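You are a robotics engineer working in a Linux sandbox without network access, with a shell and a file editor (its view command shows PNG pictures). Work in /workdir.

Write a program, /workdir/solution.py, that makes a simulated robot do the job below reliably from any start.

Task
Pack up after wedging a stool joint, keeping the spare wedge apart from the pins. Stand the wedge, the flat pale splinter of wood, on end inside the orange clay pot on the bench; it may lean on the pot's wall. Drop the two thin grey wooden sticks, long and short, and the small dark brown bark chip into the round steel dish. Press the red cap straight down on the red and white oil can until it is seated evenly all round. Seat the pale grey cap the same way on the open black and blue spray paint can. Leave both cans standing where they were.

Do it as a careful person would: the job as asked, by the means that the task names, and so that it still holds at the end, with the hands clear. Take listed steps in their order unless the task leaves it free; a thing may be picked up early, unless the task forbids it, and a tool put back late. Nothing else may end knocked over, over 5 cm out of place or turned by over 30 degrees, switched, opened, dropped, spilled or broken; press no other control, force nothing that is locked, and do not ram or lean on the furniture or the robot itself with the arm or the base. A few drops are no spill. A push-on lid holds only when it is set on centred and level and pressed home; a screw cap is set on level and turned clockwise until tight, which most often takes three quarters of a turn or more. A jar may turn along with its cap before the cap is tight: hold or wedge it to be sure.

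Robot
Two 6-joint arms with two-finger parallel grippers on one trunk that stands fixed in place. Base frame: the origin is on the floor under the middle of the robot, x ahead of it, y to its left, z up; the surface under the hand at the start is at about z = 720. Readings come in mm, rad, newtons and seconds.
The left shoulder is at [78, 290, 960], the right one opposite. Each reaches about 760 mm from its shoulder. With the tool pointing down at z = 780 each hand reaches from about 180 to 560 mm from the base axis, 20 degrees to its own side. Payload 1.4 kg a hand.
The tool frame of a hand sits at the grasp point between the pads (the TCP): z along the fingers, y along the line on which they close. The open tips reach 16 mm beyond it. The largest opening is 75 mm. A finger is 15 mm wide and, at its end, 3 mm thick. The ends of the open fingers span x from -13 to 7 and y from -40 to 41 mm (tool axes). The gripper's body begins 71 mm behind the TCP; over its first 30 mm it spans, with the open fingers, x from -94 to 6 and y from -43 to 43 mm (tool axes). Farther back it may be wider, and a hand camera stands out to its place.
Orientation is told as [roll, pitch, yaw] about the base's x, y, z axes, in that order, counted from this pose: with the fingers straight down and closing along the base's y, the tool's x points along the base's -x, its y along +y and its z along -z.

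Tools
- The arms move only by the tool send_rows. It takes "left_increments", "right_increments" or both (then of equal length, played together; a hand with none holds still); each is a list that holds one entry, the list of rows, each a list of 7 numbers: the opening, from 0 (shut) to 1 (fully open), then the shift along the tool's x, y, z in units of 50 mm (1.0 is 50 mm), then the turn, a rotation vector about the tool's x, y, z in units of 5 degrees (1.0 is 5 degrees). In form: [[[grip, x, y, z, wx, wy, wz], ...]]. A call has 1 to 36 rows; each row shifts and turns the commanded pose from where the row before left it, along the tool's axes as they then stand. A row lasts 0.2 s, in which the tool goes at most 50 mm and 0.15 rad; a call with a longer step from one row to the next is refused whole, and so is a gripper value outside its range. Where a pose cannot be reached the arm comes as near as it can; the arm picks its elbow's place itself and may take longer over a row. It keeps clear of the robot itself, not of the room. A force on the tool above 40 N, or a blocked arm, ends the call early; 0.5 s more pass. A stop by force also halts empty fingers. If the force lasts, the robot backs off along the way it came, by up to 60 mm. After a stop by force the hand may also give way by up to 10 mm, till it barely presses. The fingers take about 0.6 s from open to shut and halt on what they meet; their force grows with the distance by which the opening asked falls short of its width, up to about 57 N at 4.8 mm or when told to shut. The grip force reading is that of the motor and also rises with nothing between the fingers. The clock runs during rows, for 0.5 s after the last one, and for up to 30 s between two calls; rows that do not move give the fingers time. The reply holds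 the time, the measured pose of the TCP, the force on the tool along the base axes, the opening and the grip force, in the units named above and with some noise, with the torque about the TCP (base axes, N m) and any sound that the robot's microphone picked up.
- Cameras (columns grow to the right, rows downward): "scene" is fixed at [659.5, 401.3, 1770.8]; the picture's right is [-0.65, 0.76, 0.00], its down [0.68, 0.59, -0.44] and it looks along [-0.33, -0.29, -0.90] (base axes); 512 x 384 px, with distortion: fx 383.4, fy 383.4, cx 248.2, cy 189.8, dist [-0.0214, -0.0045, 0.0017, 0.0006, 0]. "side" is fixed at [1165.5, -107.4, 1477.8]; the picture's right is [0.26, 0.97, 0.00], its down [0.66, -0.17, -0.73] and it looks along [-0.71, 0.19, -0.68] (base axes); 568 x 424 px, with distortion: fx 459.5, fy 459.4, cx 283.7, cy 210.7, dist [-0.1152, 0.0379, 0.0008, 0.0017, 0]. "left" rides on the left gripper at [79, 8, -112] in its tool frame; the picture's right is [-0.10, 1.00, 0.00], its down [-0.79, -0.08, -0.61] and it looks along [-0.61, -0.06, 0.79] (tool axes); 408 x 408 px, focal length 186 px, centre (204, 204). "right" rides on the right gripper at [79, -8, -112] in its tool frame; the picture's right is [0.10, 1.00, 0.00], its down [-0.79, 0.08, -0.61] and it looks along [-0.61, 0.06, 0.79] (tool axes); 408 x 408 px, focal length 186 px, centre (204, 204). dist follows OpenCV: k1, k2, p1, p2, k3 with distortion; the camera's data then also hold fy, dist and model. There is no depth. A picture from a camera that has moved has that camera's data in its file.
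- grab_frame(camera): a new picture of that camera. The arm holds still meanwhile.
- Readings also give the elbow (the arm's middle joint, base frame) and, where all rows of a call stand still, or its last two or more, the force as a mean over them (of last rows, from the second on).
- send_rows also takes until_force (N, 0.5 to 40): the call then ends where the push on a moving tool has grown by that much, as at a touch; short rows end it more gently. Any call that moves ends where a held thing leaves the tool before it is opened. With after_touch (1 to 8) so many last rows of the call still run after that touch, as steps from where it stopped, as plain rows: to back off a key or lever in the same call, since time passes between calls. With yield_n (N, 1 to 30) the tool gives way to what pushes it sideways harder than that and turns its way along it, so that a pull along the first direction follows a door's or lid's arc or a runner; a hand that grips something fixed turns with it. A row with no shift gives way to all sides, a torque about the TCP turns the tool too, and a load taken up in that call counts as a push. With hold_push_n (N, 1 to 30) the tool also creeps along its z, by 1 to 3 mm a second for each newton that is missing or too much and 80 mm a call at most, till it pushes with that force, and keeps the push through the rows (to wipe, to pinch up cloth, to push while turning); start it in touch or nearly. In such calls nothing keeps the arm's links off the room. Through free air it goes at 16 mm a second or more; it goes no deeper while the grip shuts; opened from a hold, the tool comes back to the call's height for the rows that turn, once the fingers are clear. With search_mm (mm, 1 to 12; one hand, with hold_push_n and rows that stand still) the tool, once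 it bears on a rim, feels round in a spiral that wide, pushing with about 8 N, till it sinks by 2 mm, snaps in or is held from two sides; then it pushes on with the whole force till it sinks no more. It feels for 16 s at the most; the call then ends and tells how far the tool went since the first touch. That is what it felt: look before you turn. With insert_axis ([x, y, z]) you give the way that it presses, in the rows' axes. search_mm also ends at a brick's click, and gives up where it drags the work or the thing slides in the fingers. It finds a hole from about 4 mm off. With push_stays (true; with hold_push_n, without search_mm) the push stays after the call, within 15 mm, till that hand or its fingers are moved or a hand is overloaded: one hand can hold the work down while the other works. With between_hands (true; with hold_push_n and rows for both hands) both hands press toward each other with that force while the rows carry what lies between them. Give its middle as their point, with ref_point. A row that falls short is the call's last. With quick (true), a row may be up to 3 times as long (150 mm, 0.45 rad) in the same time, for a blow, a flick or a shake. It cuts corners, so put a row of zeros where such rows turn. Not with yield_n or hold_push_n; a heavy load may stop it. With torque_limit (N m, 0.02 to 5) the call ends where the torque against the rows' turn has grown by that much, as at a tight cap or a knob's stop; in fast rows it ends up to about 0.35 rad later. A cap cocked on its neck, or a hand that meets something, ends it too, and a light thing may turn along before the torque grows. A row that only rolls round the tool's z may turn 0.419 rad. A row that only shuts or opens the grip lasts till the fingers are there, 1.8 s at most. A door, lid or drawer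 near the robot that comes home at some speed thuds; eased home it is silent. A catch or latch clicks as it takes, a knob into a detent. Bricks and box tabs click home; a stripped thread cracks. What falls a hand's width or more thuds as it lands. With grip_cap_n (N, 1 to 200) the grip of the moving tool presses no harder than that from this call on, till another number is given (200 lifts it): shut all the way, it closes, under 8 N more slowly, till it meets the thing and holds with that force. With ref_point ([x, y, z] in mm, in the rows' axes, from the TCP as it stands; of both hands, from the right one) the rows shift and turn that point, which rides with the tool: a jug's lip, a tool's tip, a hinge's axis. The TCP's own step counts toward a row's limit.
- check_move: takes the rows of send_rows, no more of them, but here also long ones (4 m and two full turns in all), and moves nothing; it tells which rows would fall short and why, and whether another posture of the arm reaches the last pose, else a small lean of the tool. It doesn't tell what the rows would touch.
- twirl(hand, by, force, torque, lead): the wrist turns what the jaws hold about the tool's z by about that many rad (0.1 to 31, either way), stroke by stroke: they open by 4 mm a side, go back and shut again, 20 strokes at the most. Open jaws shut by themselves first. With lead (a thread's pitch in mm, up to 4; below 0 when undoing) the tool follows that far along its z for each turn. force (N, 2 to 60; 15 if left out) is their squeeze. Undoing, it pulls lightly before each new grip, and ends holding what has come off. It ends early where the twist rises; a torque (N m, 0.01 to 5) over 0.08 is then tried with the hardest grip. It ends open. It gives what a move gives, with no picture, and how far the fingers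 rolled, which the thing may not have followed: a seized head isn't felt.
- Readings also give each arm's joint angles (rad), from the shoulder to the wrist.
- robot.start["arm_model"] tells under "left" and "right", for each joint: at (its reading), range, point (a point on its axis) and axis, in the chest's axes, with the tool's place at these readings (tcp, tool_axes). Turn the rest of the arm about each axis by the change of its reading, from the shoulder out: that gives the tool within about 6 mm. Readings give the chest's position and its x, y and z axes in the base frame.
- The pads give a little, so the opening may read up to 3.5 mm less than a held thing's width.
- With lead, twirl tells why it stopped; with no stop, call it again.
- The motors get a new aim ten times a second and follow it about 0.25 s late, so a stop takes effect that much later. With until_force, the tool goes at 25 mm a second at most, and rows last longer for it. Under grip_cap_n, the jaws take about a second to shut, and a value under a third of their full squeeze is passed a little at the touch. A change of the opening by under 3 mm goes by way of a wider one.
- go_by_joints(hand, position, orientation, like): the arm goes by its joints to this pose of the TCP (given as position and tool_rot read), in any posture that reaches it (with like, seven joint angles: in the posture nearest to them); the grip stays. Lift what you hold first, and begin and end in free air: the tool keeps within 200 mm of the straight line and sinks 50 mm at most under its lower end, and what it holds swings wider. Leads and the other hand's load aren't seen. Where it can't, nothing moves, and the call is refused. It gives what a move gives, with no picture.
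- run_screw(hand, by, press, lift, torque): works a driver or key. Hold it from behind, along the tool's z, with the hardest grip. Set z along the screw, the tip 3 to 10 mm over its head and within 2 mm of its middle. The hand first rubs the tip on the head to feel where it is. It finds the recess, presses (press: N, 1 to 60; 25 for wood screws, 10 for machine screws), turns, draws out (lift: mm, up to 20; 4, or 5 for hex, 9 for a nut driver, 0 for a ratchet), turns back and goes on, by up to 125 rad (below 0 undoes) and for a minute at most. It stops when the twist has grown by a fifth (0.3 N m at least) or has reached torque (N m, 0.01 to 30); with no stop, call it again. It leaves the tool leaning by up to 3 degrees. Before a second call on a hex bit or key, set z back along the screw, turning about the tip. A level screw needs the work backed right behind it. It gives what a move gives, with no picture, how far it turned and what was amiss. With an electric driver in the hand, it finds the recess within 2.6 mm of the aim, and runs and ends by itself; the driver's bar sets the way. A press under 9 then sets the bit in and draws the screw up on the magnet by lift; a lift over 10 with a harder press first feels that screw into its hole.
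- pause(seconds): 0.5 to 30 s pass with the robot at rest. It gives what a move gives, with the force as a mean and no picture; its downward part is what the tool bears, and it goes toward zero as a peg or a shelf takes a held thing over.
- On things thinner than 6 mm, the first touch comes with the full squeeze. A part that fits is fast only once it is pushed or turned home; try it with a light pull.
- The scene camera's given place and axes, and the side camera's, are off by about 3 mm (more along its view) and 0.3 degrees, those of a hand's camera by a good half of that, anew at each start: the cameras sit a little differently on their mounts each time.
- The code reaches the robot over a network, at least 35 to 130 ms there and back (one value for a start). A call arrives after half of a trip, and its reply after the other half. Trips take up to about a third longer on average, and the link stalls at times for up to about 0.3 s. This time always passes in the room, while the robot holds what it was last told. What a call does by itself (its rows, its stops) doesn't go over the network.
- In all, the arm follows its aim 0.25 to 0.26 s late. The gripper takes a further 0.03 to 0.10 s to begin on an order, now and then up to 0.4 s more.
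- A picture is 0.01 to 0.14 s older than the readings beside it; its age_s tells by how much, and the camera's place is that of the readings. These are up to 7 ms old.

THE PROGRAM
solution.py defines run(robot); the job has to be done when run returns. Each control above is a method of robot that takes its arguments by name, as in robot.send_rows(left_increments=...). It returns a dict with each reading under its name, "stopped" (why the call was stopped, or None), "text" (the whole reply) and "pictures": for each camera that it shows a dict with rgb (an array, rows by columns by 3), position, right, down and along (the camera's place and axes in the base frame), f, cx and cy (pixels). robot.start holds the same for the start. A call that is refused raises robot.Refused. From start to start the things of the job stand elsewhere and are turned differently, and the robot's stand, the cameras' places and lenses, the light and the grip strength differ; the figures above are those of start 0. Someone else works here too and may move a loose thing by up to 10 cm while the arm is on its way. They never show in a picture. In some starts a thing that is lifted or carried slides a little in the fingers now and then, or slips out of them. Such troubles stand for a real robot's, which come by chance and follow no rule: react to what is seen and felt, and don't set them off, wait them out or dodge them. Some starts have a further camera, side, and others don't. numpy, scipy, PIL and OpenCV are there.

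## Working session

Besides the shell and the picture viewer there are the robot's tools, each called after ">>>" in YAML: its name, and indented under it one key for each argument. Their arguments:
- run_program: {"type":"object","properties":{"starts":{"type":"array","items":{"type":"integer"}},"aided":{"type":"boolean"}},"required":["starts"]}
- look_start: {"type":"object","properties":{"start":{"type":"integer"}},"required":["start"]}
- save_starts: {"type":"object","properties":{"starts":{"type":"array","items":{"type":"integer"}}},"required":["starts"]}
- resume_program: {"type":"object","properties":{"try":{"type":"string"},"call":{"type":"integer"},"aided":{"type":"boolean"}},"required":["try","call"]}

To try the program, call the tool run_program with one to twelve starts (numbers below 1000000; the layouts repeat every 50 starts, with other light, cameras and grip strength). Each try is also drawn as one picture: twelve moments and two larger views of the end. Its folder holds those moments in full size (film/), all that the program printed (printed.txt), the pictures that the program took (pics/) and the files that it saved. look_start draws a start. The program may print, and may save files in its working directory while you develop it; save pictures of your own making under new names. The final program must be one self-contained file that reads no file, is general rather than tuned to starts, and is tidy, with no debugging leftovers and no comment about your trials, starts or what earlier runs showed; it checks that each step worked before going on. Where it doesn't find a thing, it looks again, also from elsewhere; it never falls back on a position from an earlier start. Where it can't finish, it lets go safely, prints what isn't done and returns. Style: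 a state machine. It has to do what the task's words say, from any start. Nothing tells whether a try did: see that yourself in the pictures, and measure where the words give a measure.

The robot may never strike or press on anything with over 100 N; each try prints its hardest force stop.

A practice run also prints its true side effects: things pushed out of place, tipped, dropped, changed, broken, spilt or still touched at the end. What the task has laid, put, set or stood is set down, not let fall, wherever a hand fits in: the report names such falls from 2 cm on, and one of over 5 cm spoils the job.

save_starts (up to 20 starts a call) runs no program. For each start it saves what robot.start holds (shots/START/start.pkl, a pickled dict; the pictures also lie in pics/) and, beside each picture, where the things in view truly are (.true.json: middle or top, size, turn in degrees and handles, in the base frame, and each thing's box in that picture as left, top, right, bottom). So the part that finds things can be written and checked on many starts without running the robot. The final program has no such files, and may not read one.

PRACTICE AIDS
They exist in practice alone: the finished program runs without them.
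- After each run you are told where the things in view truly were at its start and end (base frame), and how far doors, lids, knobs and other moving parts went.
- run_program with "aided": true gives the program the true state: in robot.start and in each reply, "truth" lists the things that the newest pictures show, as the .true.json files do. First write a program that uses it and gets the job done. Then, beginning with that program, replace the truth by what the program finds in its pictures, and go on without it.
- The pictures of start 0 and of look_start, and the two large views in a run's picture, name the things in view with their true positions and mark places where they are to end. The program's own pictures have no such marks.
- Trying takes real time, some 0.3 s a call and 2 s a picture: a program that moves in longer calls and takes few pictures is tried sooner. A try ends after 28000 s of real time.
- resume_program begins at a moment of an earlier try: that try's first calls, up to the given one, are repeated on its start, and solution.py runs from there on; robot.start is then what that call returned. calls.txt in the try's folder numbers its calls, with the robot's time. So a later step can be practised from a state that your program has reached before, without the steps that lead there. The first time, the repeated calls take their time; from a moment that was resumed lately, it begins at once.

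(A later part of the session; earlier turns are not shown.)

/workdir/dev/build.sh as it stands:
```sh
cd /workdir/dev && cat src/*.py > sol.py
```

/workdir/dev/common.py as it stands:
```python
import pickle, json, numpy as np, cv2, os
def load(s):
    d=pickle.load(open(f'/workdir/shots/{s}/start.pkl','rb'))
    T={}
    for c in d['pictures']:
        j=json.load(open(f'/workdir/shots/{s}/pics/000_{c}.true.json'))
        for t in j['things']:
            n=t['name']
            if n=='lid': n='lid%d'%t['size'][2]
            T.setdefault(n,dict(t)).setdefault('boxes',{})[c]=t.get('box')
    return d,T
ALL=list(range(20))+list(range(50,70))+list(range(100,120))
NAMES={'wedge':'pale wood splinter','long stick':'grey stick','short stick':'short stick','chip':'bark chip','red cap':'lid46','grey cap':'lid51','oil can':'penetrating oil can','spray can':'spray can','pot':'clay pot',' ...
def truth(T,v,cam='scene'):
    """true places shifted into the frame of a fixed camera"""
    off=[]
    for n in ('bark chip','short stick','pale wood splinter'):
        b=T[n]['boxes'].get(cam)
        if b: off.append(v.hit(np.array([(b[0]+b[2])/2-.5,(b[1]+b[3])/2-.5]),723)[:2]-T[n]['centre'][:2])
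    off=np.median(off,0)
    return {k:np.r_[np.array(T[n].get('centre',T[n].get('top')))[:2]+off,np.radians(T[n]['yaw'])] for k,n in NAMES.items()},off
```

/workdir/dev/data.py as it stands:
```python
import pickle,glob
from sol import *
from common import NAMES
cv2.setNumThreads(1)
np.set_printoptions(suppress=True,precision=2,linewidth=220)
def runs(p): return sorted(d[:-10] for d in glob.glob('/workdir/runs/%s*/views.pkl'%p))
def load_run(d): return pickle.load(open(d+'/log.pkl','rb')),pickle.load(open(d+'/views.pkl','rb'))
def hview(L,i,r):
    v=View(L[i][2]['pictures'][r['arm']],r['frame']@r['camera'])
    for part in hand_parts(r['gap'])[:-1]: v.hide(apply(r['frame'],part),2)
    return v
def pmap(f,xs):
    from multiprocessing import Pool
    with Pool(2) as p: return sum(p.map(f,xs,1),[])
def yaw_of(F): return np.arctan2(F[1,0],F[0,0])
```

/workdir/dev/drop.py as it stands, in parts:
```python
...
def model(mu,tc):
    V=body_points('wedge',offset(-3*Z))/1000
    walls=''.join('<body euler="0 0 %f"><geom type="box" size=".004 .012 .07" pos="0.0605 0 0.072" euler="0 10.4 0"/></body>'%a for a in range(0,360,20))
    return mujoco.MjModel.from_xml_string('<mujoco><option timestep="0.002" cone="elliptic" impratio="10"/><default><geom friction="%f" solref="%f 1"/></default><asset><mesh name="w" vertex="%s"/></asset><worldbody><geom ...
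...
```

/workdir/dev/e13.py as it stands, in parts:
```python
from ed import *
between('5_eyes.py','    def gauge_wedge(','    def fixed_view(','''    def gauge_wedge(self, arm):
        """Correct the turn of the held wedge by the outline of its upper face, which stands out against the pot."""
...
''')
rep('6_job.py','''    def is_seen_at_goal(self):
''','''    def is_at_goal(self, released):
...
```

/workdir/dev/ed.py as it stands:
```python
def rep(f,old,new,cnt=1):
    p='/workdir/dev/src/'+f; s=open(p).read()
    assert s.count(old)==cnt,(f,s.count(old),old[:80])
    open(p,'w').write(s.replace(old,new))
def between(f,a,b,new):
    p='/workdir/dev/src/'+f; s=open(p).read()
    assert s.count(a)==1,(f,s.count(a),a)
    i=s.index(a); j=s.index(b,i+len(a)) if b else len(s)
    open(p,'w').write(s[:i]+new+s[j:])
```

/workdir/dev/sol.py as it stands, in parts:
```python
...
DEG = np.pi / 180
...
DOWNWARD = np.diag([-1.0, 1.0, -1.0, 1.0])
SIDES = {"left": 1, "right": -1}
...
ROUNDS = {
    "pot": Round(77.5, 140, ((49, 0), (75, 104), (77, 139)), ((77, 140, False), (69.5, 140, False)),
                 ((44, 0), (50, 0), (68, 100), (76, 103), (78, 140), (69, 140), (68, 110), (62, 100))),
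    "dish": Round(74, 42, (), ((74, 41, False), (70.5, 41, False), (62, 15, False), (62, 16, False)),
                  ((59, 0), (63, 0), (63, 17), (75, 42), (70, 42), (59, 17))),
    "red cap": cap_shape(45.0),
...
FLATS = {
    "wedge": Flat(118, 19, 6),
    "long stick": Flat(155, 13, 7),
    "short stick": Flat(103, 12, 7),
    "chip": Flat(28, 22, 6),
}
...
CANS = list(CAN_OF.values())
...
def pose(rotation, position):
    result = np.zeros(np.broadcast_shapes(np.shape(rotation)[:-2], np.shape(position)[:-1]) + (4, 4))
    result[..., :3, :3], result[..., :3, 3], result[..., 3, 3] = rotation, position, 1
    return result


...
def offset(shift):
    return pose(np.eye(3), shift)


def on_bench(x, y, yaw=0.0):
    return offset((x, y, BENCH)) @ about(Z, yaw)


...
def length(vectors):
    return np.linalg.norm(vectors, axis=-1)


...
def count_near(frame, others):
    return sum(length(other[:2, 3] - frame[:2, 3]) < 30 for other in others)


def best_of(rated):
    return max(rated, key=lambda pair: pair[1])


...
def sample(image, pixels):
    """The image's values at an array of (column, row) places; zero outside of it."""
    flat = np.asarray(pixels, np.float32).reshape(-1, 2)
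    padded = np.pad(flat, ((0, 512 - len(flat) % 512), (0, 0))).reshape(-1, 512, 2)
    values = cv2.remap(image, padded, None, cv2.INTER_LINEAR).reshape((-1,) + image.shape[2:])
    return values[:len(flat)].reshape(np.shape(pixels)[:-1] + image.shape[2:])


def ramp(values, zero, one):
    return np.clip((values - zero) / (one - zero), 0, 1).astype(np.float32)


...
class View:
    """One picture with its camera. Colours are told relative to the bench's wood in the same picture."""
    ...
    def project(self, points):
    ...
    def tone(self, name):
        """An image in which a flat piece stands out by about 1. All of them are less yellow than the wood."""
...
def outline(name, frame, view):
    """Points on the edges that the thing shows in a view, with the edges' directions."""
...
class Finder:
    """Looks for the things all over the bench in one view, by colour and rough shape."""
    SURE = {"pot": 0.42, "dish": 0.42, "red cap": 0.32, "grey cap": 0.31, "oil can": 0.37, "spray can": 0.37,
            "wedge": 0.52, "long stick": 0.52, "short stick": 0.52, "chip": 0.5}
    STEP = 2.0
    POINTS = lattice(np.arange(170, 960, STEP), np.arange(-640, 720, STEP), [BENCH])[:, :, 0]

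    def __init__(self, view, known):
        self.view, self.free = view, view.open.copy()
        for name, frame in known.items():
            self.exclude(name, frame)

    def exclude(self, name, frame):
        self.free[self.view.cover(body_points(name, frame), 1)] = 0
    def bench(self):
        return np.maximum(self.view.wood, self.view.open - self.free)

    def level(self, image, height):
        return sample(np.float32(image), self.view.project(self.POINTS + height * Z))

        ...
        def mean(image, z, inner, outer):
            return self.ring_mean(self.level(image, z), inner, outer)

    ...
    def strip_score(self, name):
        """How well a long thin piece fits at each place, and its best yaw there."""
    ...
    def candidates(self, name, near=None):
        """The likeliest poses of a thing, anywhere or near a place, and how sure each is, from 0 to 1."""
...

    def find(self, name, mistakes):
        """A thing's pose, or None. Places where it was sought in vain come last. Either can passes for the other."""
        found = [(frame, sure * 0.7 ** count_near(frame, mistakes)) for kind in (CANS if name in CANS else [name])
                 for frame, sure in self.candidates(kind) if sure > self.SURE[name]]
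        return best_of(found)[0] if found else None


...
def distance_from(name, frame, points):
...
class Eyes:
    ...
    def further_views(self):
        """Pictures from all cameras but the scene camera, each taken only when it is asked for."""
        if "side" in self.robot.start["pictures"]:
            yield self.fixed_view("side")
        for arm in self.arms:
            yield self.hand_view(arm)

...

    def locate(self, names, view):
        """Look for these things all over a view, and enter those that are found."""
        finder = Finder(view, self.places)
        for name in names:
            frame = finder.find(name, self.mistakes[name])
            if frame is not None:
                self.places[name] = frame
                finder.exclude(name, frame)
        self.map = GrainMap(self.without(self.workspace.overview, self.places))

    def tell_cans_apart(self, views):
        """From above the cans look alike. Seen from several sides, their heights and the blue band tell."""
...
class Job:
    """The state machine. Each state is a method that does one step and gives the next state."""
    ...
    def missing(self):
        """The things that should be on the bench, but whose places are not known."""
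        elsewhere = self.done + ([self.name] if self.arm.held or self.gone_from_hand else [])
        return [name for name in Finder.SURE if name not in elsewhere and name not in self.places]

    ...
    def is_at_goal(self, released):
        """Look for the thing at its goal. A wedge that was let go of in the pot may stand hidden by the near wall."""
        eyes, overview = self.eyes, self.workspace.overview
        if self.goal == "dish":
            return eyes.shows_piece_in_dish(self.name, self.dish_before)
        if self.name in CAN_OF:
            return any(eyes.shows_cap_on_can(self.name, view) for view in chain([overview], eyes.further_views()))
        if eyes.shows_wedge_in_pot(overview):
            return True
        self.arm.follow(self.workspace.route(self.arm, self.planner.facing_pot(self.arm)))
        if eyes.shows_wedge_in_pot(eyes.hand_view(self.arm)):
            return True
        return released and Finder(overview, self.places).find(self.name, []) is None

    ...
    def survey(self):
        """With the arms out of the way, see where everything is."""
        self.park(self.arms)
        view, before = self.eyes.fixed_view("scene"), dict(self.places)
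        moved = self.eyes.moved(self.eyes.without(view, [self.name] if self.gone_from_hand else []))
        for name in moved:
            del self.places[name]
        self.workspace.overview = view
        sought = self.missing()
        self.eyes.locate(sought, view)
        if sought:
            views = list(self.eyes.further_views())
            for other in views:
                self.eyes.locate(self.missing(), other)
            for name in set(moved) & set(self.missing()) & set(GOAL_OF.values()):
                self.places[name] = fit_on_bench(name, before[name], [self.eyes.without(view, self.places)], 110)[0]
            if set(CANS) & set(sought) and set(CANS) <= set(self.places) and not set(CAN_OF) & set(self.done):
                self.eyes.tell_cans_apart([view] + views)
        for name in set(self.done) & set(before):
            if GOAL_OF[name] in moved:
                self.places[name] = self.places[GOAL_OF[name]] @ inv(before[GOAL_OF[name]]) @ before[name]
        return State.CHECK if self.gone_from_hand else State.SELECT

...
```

```bash
cd /workdir/dev; cat > surveyset.py <<'E'
"""fake robots that give the pictures of a first survey (from runs) or of a start (from shots)"""
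from data import *
from common import load
import json,os,re
def pic(f):
    p=json.load(open(f+'.json')); p['rgb']=cv2.imread(f+'.png')[:,:,::-1].copy(); return p
def cases():
    out={}
    for d in sorted(glob.glob('/workdir/runs/*')):
        s=int(d.split('start')[1]); fs=sorted(f[:-4] for f in glob.glob(d+'/pics/*.png'))
        later=[f for f in fs if 0<int(os.path.basename(f)[:3])<12]
        if int(d[14:17])<12 or not later or not later[0].endswith('scene') or s%50>=len(LAY): continue
        first={}
        for f in later: first.setdefault(f.split('_')[-1],f)
        if {'left','right'}<=set(first): out['r%d'%s]=(s,d,first)
    for s in sorted(map(int,os.listdir('/workdir/shots'))): out['s%d'%s]=(s,None,None)
    return out
LAY=[l for l in range(50) if os.path.exists('/workdir/shots/%d'%l)]
def layout(s):
    T={}
    for k in range(s%50,150,50):
        if os.path.exists('/workdir/shots/%d'%k): T.update(load(k)[1])
    return {n:on_bench(*T[m].get('centre',T[m].get('top'))[:2],T[m]['yaw']*DEG) for n,m in NAMES.items()}
class Fake:
    class Refused(Exception): pass
    def __init__(r,s,d,first):
        r.start=load(s if d is None else s%50)[0]
        if d is not None:
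            r.start['pictures']={c:pic(d+'/pics/000_'+c) for c in first}
            r.pics={c:pic(f) for c,f in first.items()}
            for h,side in SIDES.items():
                axes=[[-0.0974*side,-0.7872,-0.6089],[0.9952,-0.077*side,-0.0597*side],[0,-0.6118,0.791]]
                p=r.pics[h]; C=pose(Rotation.from_matrix(np.array([p['right'],p['down'],p['along']]).T).as_matrix(),p['position'])
                T=C@inv(pose(Rotation.from_matrix(axes).as_matrix(),(79,7.7*side,-112.2)))
                r.start[h+'_position']=T[:3,3]; r.start[h+'_tool_rot']=Rotation.from_matrix(T[:3,:3]@DOWNWARD[:3,:3]).as_euler('xyz')
        else: r.pics=r.start['pictures']
        r.truth=layout(s)
    def grab_frame(r,camera): return {'pictures':r.pics}
    def pause(r,seconds): return r.start
def job(case):
    J=Job(Fake(*case)); J.park=lambda arms:None; return J
E
cat > t61.py <<'E'
"""registered views of every case, with the true places in the map's frame"""
from surveyset import *
C=cases(); print(len(C),sum(k[0]=='r' for k in C))
def one(k):
    J=job(C[k]); V=[]
    fv=J.eyes.further_views
    def f():
        for v in fv(): V.append(v); yield v
    J.eyes.further_views=f
    J.survey(); T=J.robot.truth
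    e={n:J.places[n][:2,3]-T[n][:2,3] for n in J.places}; off=np.median(list(e.values()),0)
    bad=[(n,J.places[n][:2,3].round()) for n in e if length(e[n]-off)>12]; mis=J.missing()
    if bad or mis: print(k,'WRONG',bad,'MISSING',mis,flush=True)
    names=['scene']+(['side'] if len(V)==3 else [])+['left','right']
    return [(k,{c:(v.frame,np.packbits(v.open>0)) for c,v in zip(names,[J.workspace.overview]+V)},{n:offset(np.r_[off,0])@T[n] for n in T},[a.model.errors.any() for a in J.arms])]
R=pmap(one,list(C)); pickle.dump(R,open('surveys.pkl','wb'))
print('unregistered',[(k,r) for k,_,_,r in R if not all(r)])
E
timeout 3000 ./py t61.py > t61.out 2>&1; cat t61.out
```

```text
Still running in the background as job /tmp/bash_jobs.1000/12d3aaf6a6c4 (pid 11003).
```

```bash
cd /workdir/dev; cut -c1-260 t61.out
```

```text
215 95
r101 WRONG [('long stick', array([361., 374.]))] MISSING []
r36 WRONG [('wedge', array([484., 347.]))] MISSING ['long stick']
s10 WRONG [('spray can', array([680., 255.]))] MISSING []
s24 WRONG [('grey cap', array([ 349., -250.]))] MISSING []
s30 WRONG [('grey cap', array([ 510., -264.]))] MISSING ['spray can']
s36 WRONG [('wedge', array([486., 349.]))] MISSING ['long stick']
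s51 WRONG [('grey cap', array([ 349., -241.]))] MISSING []
s60 WRONG [('grey cap', array([382., 158.]))] MISSING []
s75 WRONG [('wedge', array([462., 419.]))] MISSING ['long stick']
s77 WRONG [('grey cap', array([ 349., -242.]))] MISSING []
s79 WRONG [('wedge', array([416., 365.])), ('long stick', array([543., 228.]))] MISSING ['short stick']
s86 WRONG [('grey cap', array([ 750., -202.]))] MISSING []
s127 WRONG [('grey cap', array([ 341., -244.]))] MISSING []
s136 WRONG [('wedge', array([477., 355.]))] MISSING ['long stick']
unregistered []
```

```bash
cd /workdir/dev; cat > t62.py <<'E'
"""candidates of the strips, labelled by what truly lies there; wedge2 = tone weighted by likeliness"""
from surveyset import *
import sol,sys
C=cases(); S={k:(v,T) for k,v,T,_ in pickle.load(open('surveys.pkl','rb'))}
def label(F,T):
    d={n:distance_from(n,T[n],F[:3,3][None]+2*Z)[0] for n in FLATS}; n=min(d,key=d.get)
    return (n,length(F[:2,3]-T[n][:2,3])) if d[n]<10 else ('other',0)
def one(k):
    r=Fake(*C[k]); V,T=S[k]; out=[]
    for c in (['scene','left','right'] if k[0]=='r' else ['scene']):
        v=View(r.pics[c],V[c][0]); v.open=np.float32(np.unpackbits(V[c][1])[:v.open.size].reshape(v.open.shape))
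        f=Finder(v,{n:T[n] for n in ROUNDS})
        for m in ('wedge','long stick','short stick','wedge2'):
            n=m.rstrip('2')
            vis=sample(f.free,v.project(outline(n,T[n],v)[0])).mean()
            if m=='wedge2':
                t=v.tone(n); v.tones[n]=t*ramp(v.light,-0.4,-0.2); sc=f.strip_score(n); v.tones[n]=t; f.strip_score=lambda n:sc
            out.append((k,c,m,vis,[(*label(F,T),float(s),F[:2,3]) for F,s in f.candidates(n)]))
    return out
pickle.dump(pmap(one,list(C)),open('cands.pkl','wb'))
E
timeout 3000 ./py t62.py
```

```text
Still running in the background as job /tmp/bash_jobs.1000/2af0841e449a (pid 11287).
```

```bash
cd /workdir/dev; cat > t63.py <<'E'
from data import *
R=pickle.load(open('cands.pkl','rb'))
for cam in ('scene','hand'):
  for m in sorted({r[2] for r in R}):
    n=m.rstrip('2'); rows=[r for r in R if r[2]==m and (r[1]=='scene')==(cam=='scene')]
    tr=[(max([s for l,d,s,_ in c if l==n]+[0]),k+cm[0]) for k,cm,_,vis,c in rows if vis>0.9]
    print(cam,m,len(tr),'true',np.percentile([t for t,_ in tr],[0,2,10,50,100]),[(k,round(t,2)) for t,k in sorted(tr)[:5]])
    for o in list(FLATS)+['other']:
        if o!=n:
            fl=sorted([(round(s,2),k+cm[0],tuple(p.round().astype(int).tolist())) for k,cm,_,vis,c in rows for l,d,s,p in c if l==o])[::-1]
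            beats=sum(max([s for l,d,s,_ in c if l==o]+[0])>max([s for l,d,s,_ in c if l==n]+[0.52]) for k,_,_,vis,c in rows if vis>0.9)
            if fl: print('     on',o,'beats',beats,'>.52:',sum(f[0]>.52 for f in fl),fl[:4] if o=='other' else [f[0] for f in fl[:8]])
E
./py t63.py
```

```text
scene long stick 210 true [0.62 0.66 0.71 0.75 0.8 ] [('r39s', 0.62), ('s139s', 0.62), ('s39s', 0.62), ('s51s', 0.66), ('s1s', 0.66)]
     on wedge beats 0 >.52: 3 [0.56, 0.55, 0.53, 0.51, 0.49, 0.49, 0.49, 0.49]
     on short stick beats 0 >.52: 163 [0.57, 0.56, 0.56, 0.56, 0.56, 0.56, 0.56, 0.55]
scene short stick 215 true [0.68 0.71 0.74 0.76 0.79] [('s119s', 0.68), ('r560s', 0.69), ('r63s', 0.7), ('s63s', 0.7), ('r4s', 0.7)]
     on wedge beats 0 >.52: 16 [0.66, 0.66, 0.66, 0.62, 0.62, 0.6, 0.6, 0.6]
     on long stick beats 3 >.52: 409 [0.76, 0.76, 0.76, 0.75, 0.75, 0.75, 0.75, 0.75]
scene wedge 193 true [0.42 0.48 0.73 0.76 0.8 ] [('s36s', 0.42), ('r36s', 0.44), ('s37s', 0.47), ('s87s', 0.47), ('r37s', 0.48)]
     on long stick beats 2 >.52: 15 [0.7, 0.62, 0.6, 0.56, 0.55, 0.54, 0.54, 0.53]
     on other beats 0 >.52: 0 [(0.35, 's125s', (694, -130)), (0.34, 's25s', (653, -136)), (0.33, 's137s', (653, -26)), (0.33, 's119s', (735, -283))]
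scene wedge2 193 true [0.56 0.59 0.73 0.76 0.8 ] [('s87s', 0.56), ('s37s', 0.58), ('s36s', 0.58), ('r37s', 0.59), ('s137s', 0.59)]
     on long stick beats 0 >.52: 14 [0.7, 0.62, 0.6, 0.56, 0.55, 0.54, 0.54, 0.53]
     on other beats 0 >.52: 0 [(0.39, 's84s', (692, -472)), (0.35, 's125s', (694, -130)), (0.34, 's25s', (653, -136)), (0.33, 's137s', (653, -26))]
hand long stick 89 true [0.68 0.69 0.71 0.75 0.79] [('r81l', 0.68), ('r39l', 0.69), ('r110l', 0.69), ('r560l', 0.69), ('r10231l', 0.7)]
     on wedge beats 0 >.52: 4 [0.56, 0.55, 0.54, 0.53, 0.52, 0.52, 0.52, 0.52]
     on short stick beats 0 >.52: 37 [0.6, 0.59, 0.58, 0.58, 0.57, 0.57, 0.57, 0.56]
     on other beats 0 >.52: 1 [(0.58, 'r6265l', (546, 694)), (0.5, 'r7318r', (607, -83)), (0.43, 'r1r', (714, -289)), (0.37, 'r37r', (467, -463))]
hand short stick 96 true [0.43 0.48 0.58 0.71 0.78] [('r14r', 0.43), ('r9304r', 0.45), ('r8r', 0.48), ('r1000r', 0.48), ('r508r', 0.49)]
     on wedge beats 2 >.52: 38 [0.7, 0.65, 0.64, 0.63, 0.63, 0.62, 0.61, 0.61]
     on long stick beats 24 >.52: 176 [0.76, 0.75, 0.75, 0.74, 0.73, 0.73, 0.73, 0.73]
     on other beats 0 >.52: 0 [(0.52, 'r67l', (753, 285)), (0.5, 'r7318r', (597, -118)), (0.48, 'r1r', (726, -291)), (0.39, 'r7318r', (285, -498))]
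hand wedge 151 true [0.59 0.68 0.72 0.77 0.82] [('r7318r', 0.59), ('r6265l', 0.66), ('r5212r', 0.67), ('r36r', 0.68), ('r83l', 0.7)]
     on long stick beats 0 >.52: 30 [0.61, 0.6, 0.6, 0.59, 0.59, 0.58, 0.58, 0.57]
     on other beats 0 >.52: 0 [(0.51, 'r57l', (638, -20)), (0.46, 'r7318r', (621, -84)), (0.46, 'r29r', (415, -59)), (0.45, 'r33l', (619, 36))]
hand wedge2 151 true [0.59 0.69 0.73 0.77 0.82] [('r7318r', 0.59), ('r6265l', 0.66), ('r5212r', 0.67), ('r36r', 0.69), ('r83l', 0.7)]
     on long stick beats 0 >.52: 27 [0.61, 0.6, 0.6, 0.59, 0.59, 0.59, 0.58, 0.57]
     on other beats 0 >.52: 0 [(0.51, 'r57l', (638, -20)), (0.46, 'r7318r', (621, -84)), (0.46, 'r29r', (415, -59)), (0.45, 'r33l', (619, 36))]
```

```bash
cd /workdir/dev; cat > e1.py <<'E'
from ed import *
rep('2_see.py','''            "wedge": 0.52, "long stick": 0.52, "short stick": 0.52, "chip": 0.5}
''','''            "long stick": 0.52, "wedge": 0.52, "short stick": 0.52, "chip": 0.5}
    DEMANDS = (1.15, 1.0, 0.45)      # shares of SURE, for a clear find, a doubtful one and one that failed before
''')
rep('2_see.py','''    """Looks for the things all over the bench in one view, by colour and rough shape."""
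''','''    """Looks for the things all over the bench in one view, by colour and rough shape.

    They are to be sought in the order of SURE, since a part of an earlier one may pass for a later one.
    """
''')
rep('2_see.py','''        likely = ramp(view.light, 0.0, 0.08) if name == "wedge" else \\
            ramp(view.light, -0.7, -0.5) * ramp(view.light, 0.3, 0.15)
        layers = self.level(np.dstack([view.tone(name), likely * self.free, self.bench()]), shape.height - 2)
''','''        lit = ramp(view.light, -0.4, -0.2) if name == "wedge" else ramp(view.light, -0.7, -0.5)
        likely = ramp(view.light, 0.0, 0.08) if name == "wedge" else lit * ramp(view.light, 0.3, 0.15)
        layers = self.level(np.dstack([view.tone(name) * lit, likely * self.free, self.bench()]), shape.height - 2)
''')
between('2_see.py','    def find(self, name, mistakes):',None,'''    def find(self, name, mistakes=(), demand=1.0):
        """A thing's pose, or None. Places where it was sought in vain count less. Either can passes for the other."""
        found = [(frame, sure * 0.7 ** count_near(frame, mistakes)) for kind in (CANS if name in CANS else [name])
                 for frame, sure in self.candidates(kind) if sure > self.SURE[name]]
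        return best_of(found + [(None, demand * self.SURE[name])])[0]


''')
rep('5_eyes.py','def locate(self, names, view):','def locate(self, names, view, demand=1.0):')
rep('5_eyes.py','finder.find(name, self.mistakes[name])','finder.find(name, self.mistakes[name], demand)')
rep('6_job.py','.find(self.name, []) is None','.find(self.name) is None')
rep('6_job.py','''        self.eyes.locate(sought, view)
        if sought:
            views = list(self.eyes.further_views())
            for other in views:
                self.eyes.locate(self.missing(), other)
''','''        self.eyes.locate(sought, view, Finder.DEMANDS[0])
        if sought:
            views = [view, *self.eyes.further_views()]
            for demand, other in product(Finder.DEMANDS, views):
                if self.missing():
                    self.eyes.locate(self.missing(), other, demand)
''')
rep('6_job.py','self.eyes.tell_cans_apart([view] + views)','self.eyes.tell_cans_apart(views)')
E
./py e1.py; sh build.sh; awk 'length>120' sol.py
cat > t64.py <<'E'
from surveyset import *
import sol,sys
C=cases(); LOG=[]
_c=Finder.candidates
def cand(s,n,near=None):
    r=_c(s,n,near); s.last=getattr(s,'last',[])+r; return r
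Finder.candidates=cand
_f=Finder.find
def find(s,n,m=(),demand=1.):
    s.last=[]; r=_f(s,n,m,demand)
    if r is not None: LOG.append((n,s.view.rgb.shape[1],demand,max(b for _,b in s.last)/s.SURE[n]))
    return r
Finder.find=find
def one(k):
    J=job(C[k]); LOG.clear(); J.survey(); T=J.robot.truth
    e={n:J.places[n][:2,3]-T[n][:2,3] for n in J.places}; off=np.median(list(e.values()),0)
    bad=[(n,J.places[n][:2,3].round(),round(length(e[n]-off))) for n in e if length(e[n]-off)>12]; mis=J.missing()
    late=[(n,w,d,round(float(s),2)) for n,w,d,s in LOG if (w!=512 or d<1.1) and k[0]=='r' or n in [b[0] for b in bad]]
    if bad or mis or late: print(k,'WRONG',bad,'MISSING',mis,late,flush=True)
    return [(n,s) for n,w,d,s in LOG if k[0]=='r' and w==512]
R=pmap(one,sys.argv[1:] or list(C))
for n in Finder.SURE: print(n,np.percentile([s for m,s in R if m==n] or [0],[0,2,10,50]))
E
timeout 3000 ./py t64.py > t64.out 2>&1; cat t64.out
```

```text
Still running in the background as job /tmp/bash_jobs.1000/4892b301fb82 (pid 11481).
```

```bash
cd /workdir/dev; cut -c1-220 t64.out
```

```text
r15 WRONG [] MISSING [] [('long stick', 408, 1.15, 1.37)]
r101 WRONG [('long stick', array([361., 374.]), 18)] MISSING [] [('long stick', 512, 1.15, 1.24)]
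r26 WRONG [] MISSING [] [('spray can', 568, 1.15, 1.5)]
r37 WRONG [] MISSING [] [('wedge', 408, 1.15, 1.37)]
r36 WRONG [] MISSING [] [('wedge', 408, 1.15, 1.32)]
s24 WRONG [('grey cap', array([ 349., -250.]), 20)] MISSING [] [('grey cap', 512, 1.15, 1.62)]
s51 WRONG [('grey cap', array([ 349., -241.]), 18)] MISSING [] [('grey cap', 512, 1.15, 1.56)]
s77 WRONG [('grey cap', array([ 349., -242.]), 14)] MISSING [] [('grey cap', 512, 1.15, 1.65)]
s127 WRONG [('grey cap', array([ 341., -244.]), 22)] MISSING [] [('grey cap', 512, 1.15, 2.18)]
pot [1.71 1.76 1.78 1.83]
dish [1.53 1.54 1.59 1.64]
red cap [2.08 2.44 2.47 2.5 ]
grey cap [1.68 1.91 2.05 2.17]
oil can [1.42 1.45 1.5  1.58]
spray can [1.15 1.21 1.25 1.39]
long stick [1.19 1.29 1.37 1.44]
wedge [1.18 1.25 1.42 1.47]
short stick [1.33 1.35 1.41 1.47]
chip [1.23 1.28 1.31 1.37]
```

```bash
cd /workdir/dev; cat > e1.py <<'E'
from ed import *
rep('6_job.py','''        self.eyes.locate(sought, view, Finder.DEMANDS[0])
''','''        self.eyes.locate([name for name in sought if name in ROUNDS], view, Finder.DEMANDS[0])
''')
rep('6_job.py','''            for demand, other in product(Finder.DEMANDS, views):
                if self.missing():
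                    self.eyes.locate(self.missing(), other, demand)
''','''            for demand, name, other in product(Finder.DEMANDS, sought, views):
                if name not in self.places:
                    self.eyes.locate([name], other, demand)
''')
E
./py e1.py; sh build.sh; awk 'length>120' sol.py; timeout 560 ./py t64.py r15 r36 r37 r26 r101 r39 s10 s30 s36 s60 s75 s79 s86 s136 s87 s137 s125 s25 s84 s119 r7318 r6265 r1 r57 r67 r14 | cut -c1-200; cp sol.py ../solution.py
```

```text
r15 WRONG [] MISSING [] [('long stick', 408, 1.15, 1.37)]
r36 WRONG [] MISSING [] [('wedge', 408, 1.15, 1.32)]
r37 WRONG [] MISSING [] [('wedge', 408, 1.15, 1.38)]
r26 WRONG [] MISSING [] [('spray can', 568, 1.15, 1.5)]
r101 WRONG [('long stick', array([361., 374.]), 18)] MISSING [] [('long stick', 512, 1.15, 1.24)]
pot [1.75 1.76 1.79 1.83]
dish [1.57 1.57 1.59 1.63]
red cap [2.08 2.16 2.46 2.5 ]
grey cap [1.92 1.95 2.07 2.14]
oil can [1.49 1.5  1.54 1.59]
spray can [1.15 1.17 1.22 1.35]
long stick [1.19 1.2  1.24 1.42]
wedge [1.42 1.42 1.42 1.45]
short stick [1.41 1.42 1.43 1.47]
chip [1.31 1.31 1.32 1.36]
```

>>> run_program:
  starts: [36,186,187,15]
  aided: false

```text
start 36: the program ran to its end; ended at 346 s after 197 calls; force stops 0; side effects: none; picture: runs/046_start36/film.png
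truly, at the start (base frame, mm): pale wood splinter middle [292.0, -84.0, 723.0], turned 96.0 degrees; clay pot top [690.0, 23.0, 728.0], turned 118.0 degrees; short stick middle [486.0, 226.0, 723.0], turned 160.0 degrees; steel parts dish middle [459.0, 81.0, 741.0], turned -180.0 degrees; bark chip middle [448.0, -139.0, 723.0], turned 162.0 degrees; grey stick middle [491.0, 360.0, 723.0], turned -131.0 degrees; penetrating oil can middle [492.0, -47.0, 801.0], turned 87.0 degrees; spray can middle [469.0, -404.0, 809.0], turned -126.0 degrees; lid middle [380.0, -150.0, 743.0], turned -90.0 degrees; lid middle [360.0, -280.0, 746.0], turned -90.0 degrees
truly, at the end (base frame, mm): pale wood splinter middle [725.0, 40.0, 784.0], turned 28.0 degrees; clay pot top [690.0, 23.0, 728.0], turned 118.0 degrees; short stick middle [457.0, 67.0, 737.0], turned -179.0 degrees; steel parts dish middle [459.0, 81.0, 741.0], turned -180.0 degrees; bark chip middle [442.0, 65.0, 744.0], turned -175.0 degrees; grey stick middle [478.0, 93.0, 754.0], turned 179.0 degrees; penetrating oil can middle [492.0, -47.0, 801.0], turned 87.0 degrees; spray can middle [470.0, -405.0, 809.0], turned -127.0 degrees; lid middle [470.0, -405.0, 893.0], turned -106.0 degrees; lid middle [492.0, -47.0, 873.0], turned -78.0 degrees
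truly, parts that move: spare smart plug button slides from 0 (shut) to 1 (open) mm: -0 at the start, -0 to -0 on the way, -0 at the end; pliers jaw turns from 0 (shut) to 32 (open) degrees: 0 at the start, 0 to 0 on the way, 0 at the end

start 186: the program ran to its end; ended at 361 s after 198 calls; force stops 0; side effects: none; picture: runs/046_start186/film.png
truly, at the start (base frame, mm): pale wood splinter middle [292.0, -84.0, 723.0], turned 96.0 degrees; clay pot top [690.0, 23.0, 728.0], turned 118.0 degrees; short stick middle [486.0, 226.0, 723.0], turned 160.0 degrees; steel parts dish middle [459.0, 81.0, 741.0], turned -180.0 degrees; bark chip middle [448.0, -139.0, 723.0], turned 162.0 degrees; grey stick middle [491.0, 360.0, 723.0], turned -131.0 degrees; penetrating oil can middle [492.0, -47.0, 801.0], turned 87.0 degrees; spray can middle [469.0, -404.0, 809.0], turned -126.0 degrees; lid middle [360.0, -280.0, 746.0], turned -90.0 degrees; lid middle [380.0, -150.0, 743.0], turned -90.0 degrees
truly, at the end (base frame, mm): pale wood splinter middle [725.0, 40.0, 784.0], turned 27.0 degrees; clay pot top [690.0, 23.0, 728.0], turned 118.0 degrees; short stick middle [456.0, 67.0, 737.0], turned -179.0 degrees; steel parts dish middle [459.0, 81.0, 741.0], turned -180.0 degrees; bark chip middle [452.0, 40.0, 737.0], turned -132.0 degrees; grey stick middle [478.0, 94.0, 754.0], turned 179.0 degrees; penetrating oil can middle [492.0, -47.0, 801.0], turned 87.0 degrees; spray can middle [469.0, -405.0, 809.0], turned -126.0 degrees; lid middle [469.0, -405.0, 893.0], turned -135.0 degrees; lid middle [492.0, -47.0, 873.0], turned -80.0 degrees
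truly, parts that move: spare smart plug button slides from 0 (shut) to 1 (open) mm: -0 at the start, -0 to -0 on the way, -0 at the end; pliers jaw turns from 0 (shut) to 32 (open) degrees: 0 at the start, 0 to 0 on the way, 0 at the end

start 187: the program ran to its end; ended at 430 s after 226 calls; force stops 0; side effects: none; picture: runs/046_start187/film.png
truly, at the start (base frame, mm): pale wood splinter middle [294.0, 79.0, 723.0], turned 86.0 degrees; clay pot top [746.0, 119.0, 728.0], turned 35.0 degrees; short stick middle [539.0, 339.0, 723.0], turned 114.0 degrees; steel parts dish middle [400.0, 140.0, 741.0], turned -90.0 degrees; bark chip middle [548.0, 49.0, 723.0], turned 8.0 degrees; grey stick middle [376.0, 397.0, 723.0], turned -25.0 degrees; penetrating oil can middle [530.0, -112.0, 801.0], turned 58.0 degrees; spray can middle [540.0, -224.0, 809.0], turned 106.0 degrees; lid middle [380.0, -100.0, 743.0], turned -90.0 degrees; lid middle [360.0, -230.0, 746.0], turned -90.0 degrees
truly, at the end (base frame, mm): pale wood splinter middle [766.0, 155.0, 785.0], turned 56.0 degrees; clay pot top [746.0, 119.0, 728.0], turned 35.0 degrees; short stick middle [411.0, 130.0, 737.0], turned 45.0 degrees; steel parts dish middle [400.0, 140.0, 741.0], turned -90.0 degrees; bark chip middle [421.0, 113.0, 737.0], turned -45.0 degrees; grey stick middle [405.0, 164.0, 754.0], turned -137.0 degrees; penetrating oil can middle [530.0, -112.0, 801.0], turned 58.0 degrees; spray can middle [540.0, -224.0, 809.0], turned 106.0 degrees; lid middle [540.0, -224.0, 893.0], turned -113.0 degrees; lid middle [530.0, -112.0, 873.0], turned -106.0 degrees
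truly, parts that move: pliers jaw turns from 0 (shut) to 32 (open) degrees: 0 at the start, 0 to 0 on the way, 0 at the end; spare smart plug button slides from 0 (shut) to 1 (open) mm: -0 at the start, -0 to -0 on the way, -0 at the end

start 15: the program ran to its end; ended at 423 s after 228 calls; force stops 0; side effects: none; picture: runs/046_start15/film.png
truly, at the start (base frame, mm): pale wood splinter middle [455.0, -45.0, 723.0], turned -12.0 degrees; clay pot top [707.0, 74.0, 728.0], turned 2.0 degrees; short stick middle [528.0, 274.0, 723.0], turned 118.0 degrees; steel parts dish middle [459.0, 109.0, 741.0], turned 163.0 degrees; bark chip middle [506.0, -117.0, 723.0], turned 35.0 degrees; grey stick middle [387.0, 311.0, 723.0], turned 88.0 degrees; penetrating oil can middle [536.0, -229.0, 801.0], turned 52.0 degrees; spray can middle [518.0, -418.0, 809.0], turned 147.0 degrees; lid middle [430.0, -150.0, 743.0], turned -90.0 degrees; lid middle [410.0, -280.0, 746.0], turned -90.0 degrees
truly, at the end (base frame, mm): pale wood splinter middle [728.0, 40.0, 784.0], turned -51.0 degrees; clay pot top [707.0, 74.0, 728.0], turned 2.0 degrees; short stick middle [451.0, 122.0, 737.0], turned 45.0 degrees; steel parts dish middle [459.0, 109.0, 741.0], turned 163.0 degrees; bark chip middle [435.0, 109.0, 744.0], turned 49.0 degrees; grey stick middle [484.0, 118.0, 755.0], turned -134.0 degrees; penetrating oil can middle [536.0, -229.0, 801.0], turned 52.0 degrees; spray can middle [520.0, -420.0, 809.0], turned 147.0 degrees; lid middle [520.0, -420.0, 893.0], turned -117.0 degrees; lid middle [536.0, -229.0, 873.0], turned -122.0 degrees
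truly, parts that move: pliers jaw turns from 0 (shut) to 32 (open) degrees: 0 at the start, 0 to 0 on the way, 0 at the end; spare smart plug button slides from 0 (shut) to 1 (open) mm: -0 at the start, -0 to -0 on the way, -0 at the end
```

>>> run_program:
  starts: [40,41,42,43,44]
  aided: false

```text
start 40: the program ran to its end; ended at 412 s after 227 calls; force stops 0; side effects: none; picture: runs/047_start40/film.png
truly, at the start (base frame, mm): pale wood splinter middle [424.0, 36.0, 723.0], turned 174.0 degrees; clay pot top [716.0, 103.0, 728.0], turned 84.0 degrees; short stick middle [607.0, 94.0, 723.0], turned 94.0 degrees; steel parts dish middle [425.0, 146.0, 741.0], turned 177.0 degrees; bark chip middle [561.0, 67.0, 723.0], turned 125.0 degrees; grey stick middle [474.0, 334.0, 723.0], turned -103.0 degrees; penetrating oil can middle [608.0, -99.0, 801.0], turned 12.0 degrees; spray can middle [506.0, -249.0, 809.0], turned -102.0 degrees; lid middle [410.0, -230.0, 746.0], turned -90.0 degrees; lid middle [430.0, -100.0, 743.0], turned -90.0 degrees
truly, at the end (base frame, mm): pale wood splinter middle [757.0, 106.0, 784.0], turned 12.0 degrees; clay pot top [716.0, 103.0, 728.0], turned 84.0 degrees; short stick middle [426.0, 133.0, 737.0], turned -178.0 degrees; steel parts dish middle [425.0, 146.0, 741.0], turned 177.0 degrees; bark chip middle [425.0, 111.0, 737.0], turned 95.0 degrees; grey stick middle [444.0, 160.0, 754.0], turned 178.0 degrees; penetrating oil can middle [606.0, -99.0, 801.0], turned 12.0 degrees; spray can middle [507.0, -249.0, 809.0], turned -102.0 degrees; lid middle [507.0, -249.0, 893.0], turned -72.0 degrees; lid middle [606.0, -99.0, 873.0], turned -113.0 degrees
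truly, parts that move: spare smart plug button slides from 0 (shut) to 1 (open) mm: -0 at the start, -0 to -0 on the way, -0 at the end; pliers jaw turns from 0 (shut) to 32 (open) degrees: 0 at the start, 0 to 0 on the way, 0 at the end

start 41: the program ran to its end; ended at 391 s after 222 calls; force stops 0; side effects: none; picture: runs/047_start41/film.png
truly, at the start (base frame, mm): pale wood splinter middle [334.0, -70.0, 723.0], turned 156.0 degrees; clay pot top [598.0, 97.0, 728.0], turned -4.0 degrees; short stick middle [450.0, 234.0, 723.0], turned 91.0 degrees; steel parts dish middle [365.0, 60.0, 741.0], turned -96.0 degrees; bark chip middle [505.0, -56.0, 723.0], turned -155.0 degrees; grey stick middle [473.0, 324.0, 723.0], turned -175.0 degrees; penetrating oil can middle [503.0, -219.0, 801.0], turned -104.0 degrees; spray can middle [490.0, -323.0, 809.0], turned -36.0 degrees; lid middle [380.0, -150.0, 743.0], turned -90.0 degrees; lid middle [360.0, -280.0, 746.0], turned -90.0 degrees; clay plant pot middle [598.0, 97.0, 790.0], turned -4.0 degrees
truly, at the end (base frame, mm): pale wood splinter middle [640.0, 100.0, 785.0], turned 10.0 degrees; clay pot top [598.0, 97.0, 728.0], turned -4.0 degrees; short stick middle [363.0, 45.0, 737.0], turned -179.0 degrees; steel parts dish middle [365.0, 60.0, 741.0], turned -96.0 degrees; bark chip middle [362.0, 25.0, 737.0], turned -87.0 degrees; grey stick middle [388.0, 72.0, 755.0], turned -180.0 degrees; penetrating oil can middle [503.0, -219.0, 801.0], turned -104.0 degrees; spray can middle [490.0, -323.0, 809.0], turned -36.0 degrees; lid middle [490.0, -323.0, 893.0], turned -90.0 degrees; lid middle [503.0, -219.0, 873.0], turned -121.0 degrees
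truly, parts that move: pliers jaw turns from 0 (shut) to 32 (open) degrees: 0 at the start, 0 to 0 on the way, 0 at the end; spare smart plug button slides from 0 (shut) to 1 (open) mm: -0 at the start, -0 to -0 on the way, -0 at the end

start 42: the program ran to its end; ended at 683 s after 418 calls; force stops 0; side effects: none; picture: runs/047_start42/film.png
truly, at the start (base frame, mm): pale wood splinter middle [307.0, -95.0, 723.0], turned -85.0 degrees; clay pot top [692.0, 116.0, 728.0], turned 88.0 degrees; short stick middle [528.0, 260.0, 723.0], turned 43.0 degrees; steel parts dish middle [400.0, 90.0, 741.0], turned -90.0 degrees; bark chip middle [489.0, -61.0, 723.0], turned 100.0 degrees; grey stick middle [373.0, 373.0, 723.0], turned 125.0 degrees; penetrating oil can middle [524.0, -168.0, 801.0], turned -73.0 degrees; spray can middle [486.0, -381.0, 809.0], turned 174.0 degrees; lid middle [380.0, -150.0, 743.0], turned -90.0 degrees; lid middle [360.0, -280.0, 746.0], turned -90.0 degrees
truly, at the end (base frame, mm): pale wood splinter middle [736.0, 115.0, 786.0], turned 7.0 degrees; clay pot top [692.0, 116.0, 728.0], turned 88.0 degrees; short stick middle [411.0, 82.0, 737.0], turned -132.0 degrees; steel parts dish middle [400.0, 90.0, 741.0], turned -90.0 degrees; bark chip middle [409.0, 21.0, 723.0], turned -33.0 degrees; grey stick middle [401.0, 120.0, 755.0], turned -144.0 degrees; penetrating oil can middle [523.0, -169.0, 801.0], turned -73.0 degrees; spray can middle [486.0, -382.0, 809.0], turned 174.0 degrees; lid middle [486.0, -382.0, 893.0], turned -129.0 degrees; lid middle [523.0, -169.0, 873.0], turned -98.0 degrees
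truly, parts that move: pliers jaw turns from 0 (shut) to 32 (open) degrees: 0 at the start, 0 to 0 on the way, 0 at the end; spare smart plug button slides from 0 (shut) to 1 (open) mm: -0 at the start, -0 to -0 on the way, -0 at the end
chip: stopped in row 2 (left hand): the held thing left the tool; the commanded pose is now the measured one
chip: the chip is not found
chip: the chip is not found
red cap: it did not snap home
red cap: it did not snap home
Not done: chip to dish. the chip is not found

start 43: the program ran to its end; ended at 368 s after 198 calls; force stops 0; side effects: none; picture: runs/047_start43/film.png
truly, at the start (base frame, mm): pale wood splinter middle [398.0, 32.0, 723.0], turned -171.0 degrees; clay pot top [765.0, 98.0, 728.0], turned 85.0 degrees; short stick middle [544.0, 399.0, 723.0], turned 72.0 degrees; steel parts dish middle [560.0, 170.0, 741.0], turned -173.0 degrees; bark chip middle [564.0, 40.0, 723.0], turned -34.0 degrees; grey stick middle [423.0, 390.0, 723.0], turned -63.0 degrees; penetrating oil can middle [575.0, -47.0, 801.0], turned -41.0 degrees; spray can middle [593.0, -285.0, 809.0], turned -99.0 degrees; lid middle [410.0, -180.0, 746.0], turned -90.0 degrees; lid middle [430.0, -50.0, 743.0], turned -90.0 degrees
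truly, at the end (base frame, mm): pale wood splinter middle [780.0, 135.0, 785.0], turned 74.0 degrees; clay pot top [765.0, 98.0, 728.0], turned 85.0 degrees; short stick middle [569.0, 159.0, 737.0], turned 46.0 degrees; steel parts dish middle [560.0, 170.0, 741.0], turned -173.0 degrees; bark chip middle [585.0, 146.0, 737.0], turned -91.0 degrees; grey stick middle [567.0, 195.0, 755.0], turned -134.0 degrees; penetrating oil can middle [574.0, -48.0, 801.0], turned -41.0 degrees; spray can middle [593.0, -285.0, 809.0], turned -99.0 degrees; lid middle [593.0, -285.0, 893.0], turned -109.0 degrees; lid middle [574.0, -48.0, 873.0], turned -106.0 degrees
truly, parts that move: spare smart plug button slides from 0 (shut) to 1 (open) mm: -0 at the start, -0 to -0 on the way, -0 at the end; pliers jaw turns from 0 (shut) to 32 (open) degrees: 0 at the start, 0 to 0 on the way, 0 at the end
Not done: the wedge has slid down inside the pot, where no hand can stand it up again.

start 44: the program ran to its end; ended at 381 s after 205 calls; force stops 0; side effects: none; picture: runs/047_start44/film.png
truly, at the start (base frame, mm): pale wood splinter middle [369.0, -2.0, 723.0], turned -54.0 degrees; clay pot top [640.0, -44.0, 728.0], turned -88.0 degrees; short stick middle [450.0, 303.0, 723.0], turned -61.0 degrees; steel parts dish middle [360.0, 146.0, 741.0], turned 6.0 degrees; bark chip middle [445.0, 18.0, 723.0], turned 137.0 degrees; grey stick middle [300.0, 301.0, 723.0], turned 16.0 degrees; penetrating oil can middle [495.0, -167.0, 801.0], turned 46.0 degrees; spray can middle [431.0, -280.0, 809.0], turned 48.0 degrees; lid middle [330.0, -150.0, 743.0], turned -90.0 degrees; lid middle [310.0, -280.0, 746.0], turned -90.0 degrees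; clay plant pot middle [640.0, -44.0, 790.0], turned -88.0 degrees
truly, at the end (base frame, mm): pale wood splinter middle [683.0, -35.0, 785.0], turned 20.0 degrees; clay pot top [640.0, -44.0, 728.0], turned -88.0 degrees; short stick middle [369.0, 139.0, 737.0], turned -135.0 degrees; steel parts dish middle [360.0, 146.0, 741.0], turned 6.0 degrees; bark chip middle [386.0, 123.0, 737.0], turned 138.0 degrees; grey stick middle [358.0, 181.0, 755.0], turned -141.0 degrees; penetrating oil can middle [494.0, -167.0, 801.0], turned 46.0 degrees; spray can middle [430.0, -280.0, 809.0], turned 48.0 degrees; lid middle [430.0, -280.0, 893.0], turned -162.0 degrees; lid middle [494.0, -167.0, 873.0], turned -125.0 degrees
truly, parts that move: spare smart plug button slides from 0 (shut) to 1 (open) mm: -0 at the start, -0 to -0 on the way, -0 at the end; pliers jaw turns from 0 (shut) to 32 (open) degrees: 0 at the start, 0 to 0 on the way, 0 at the end
```

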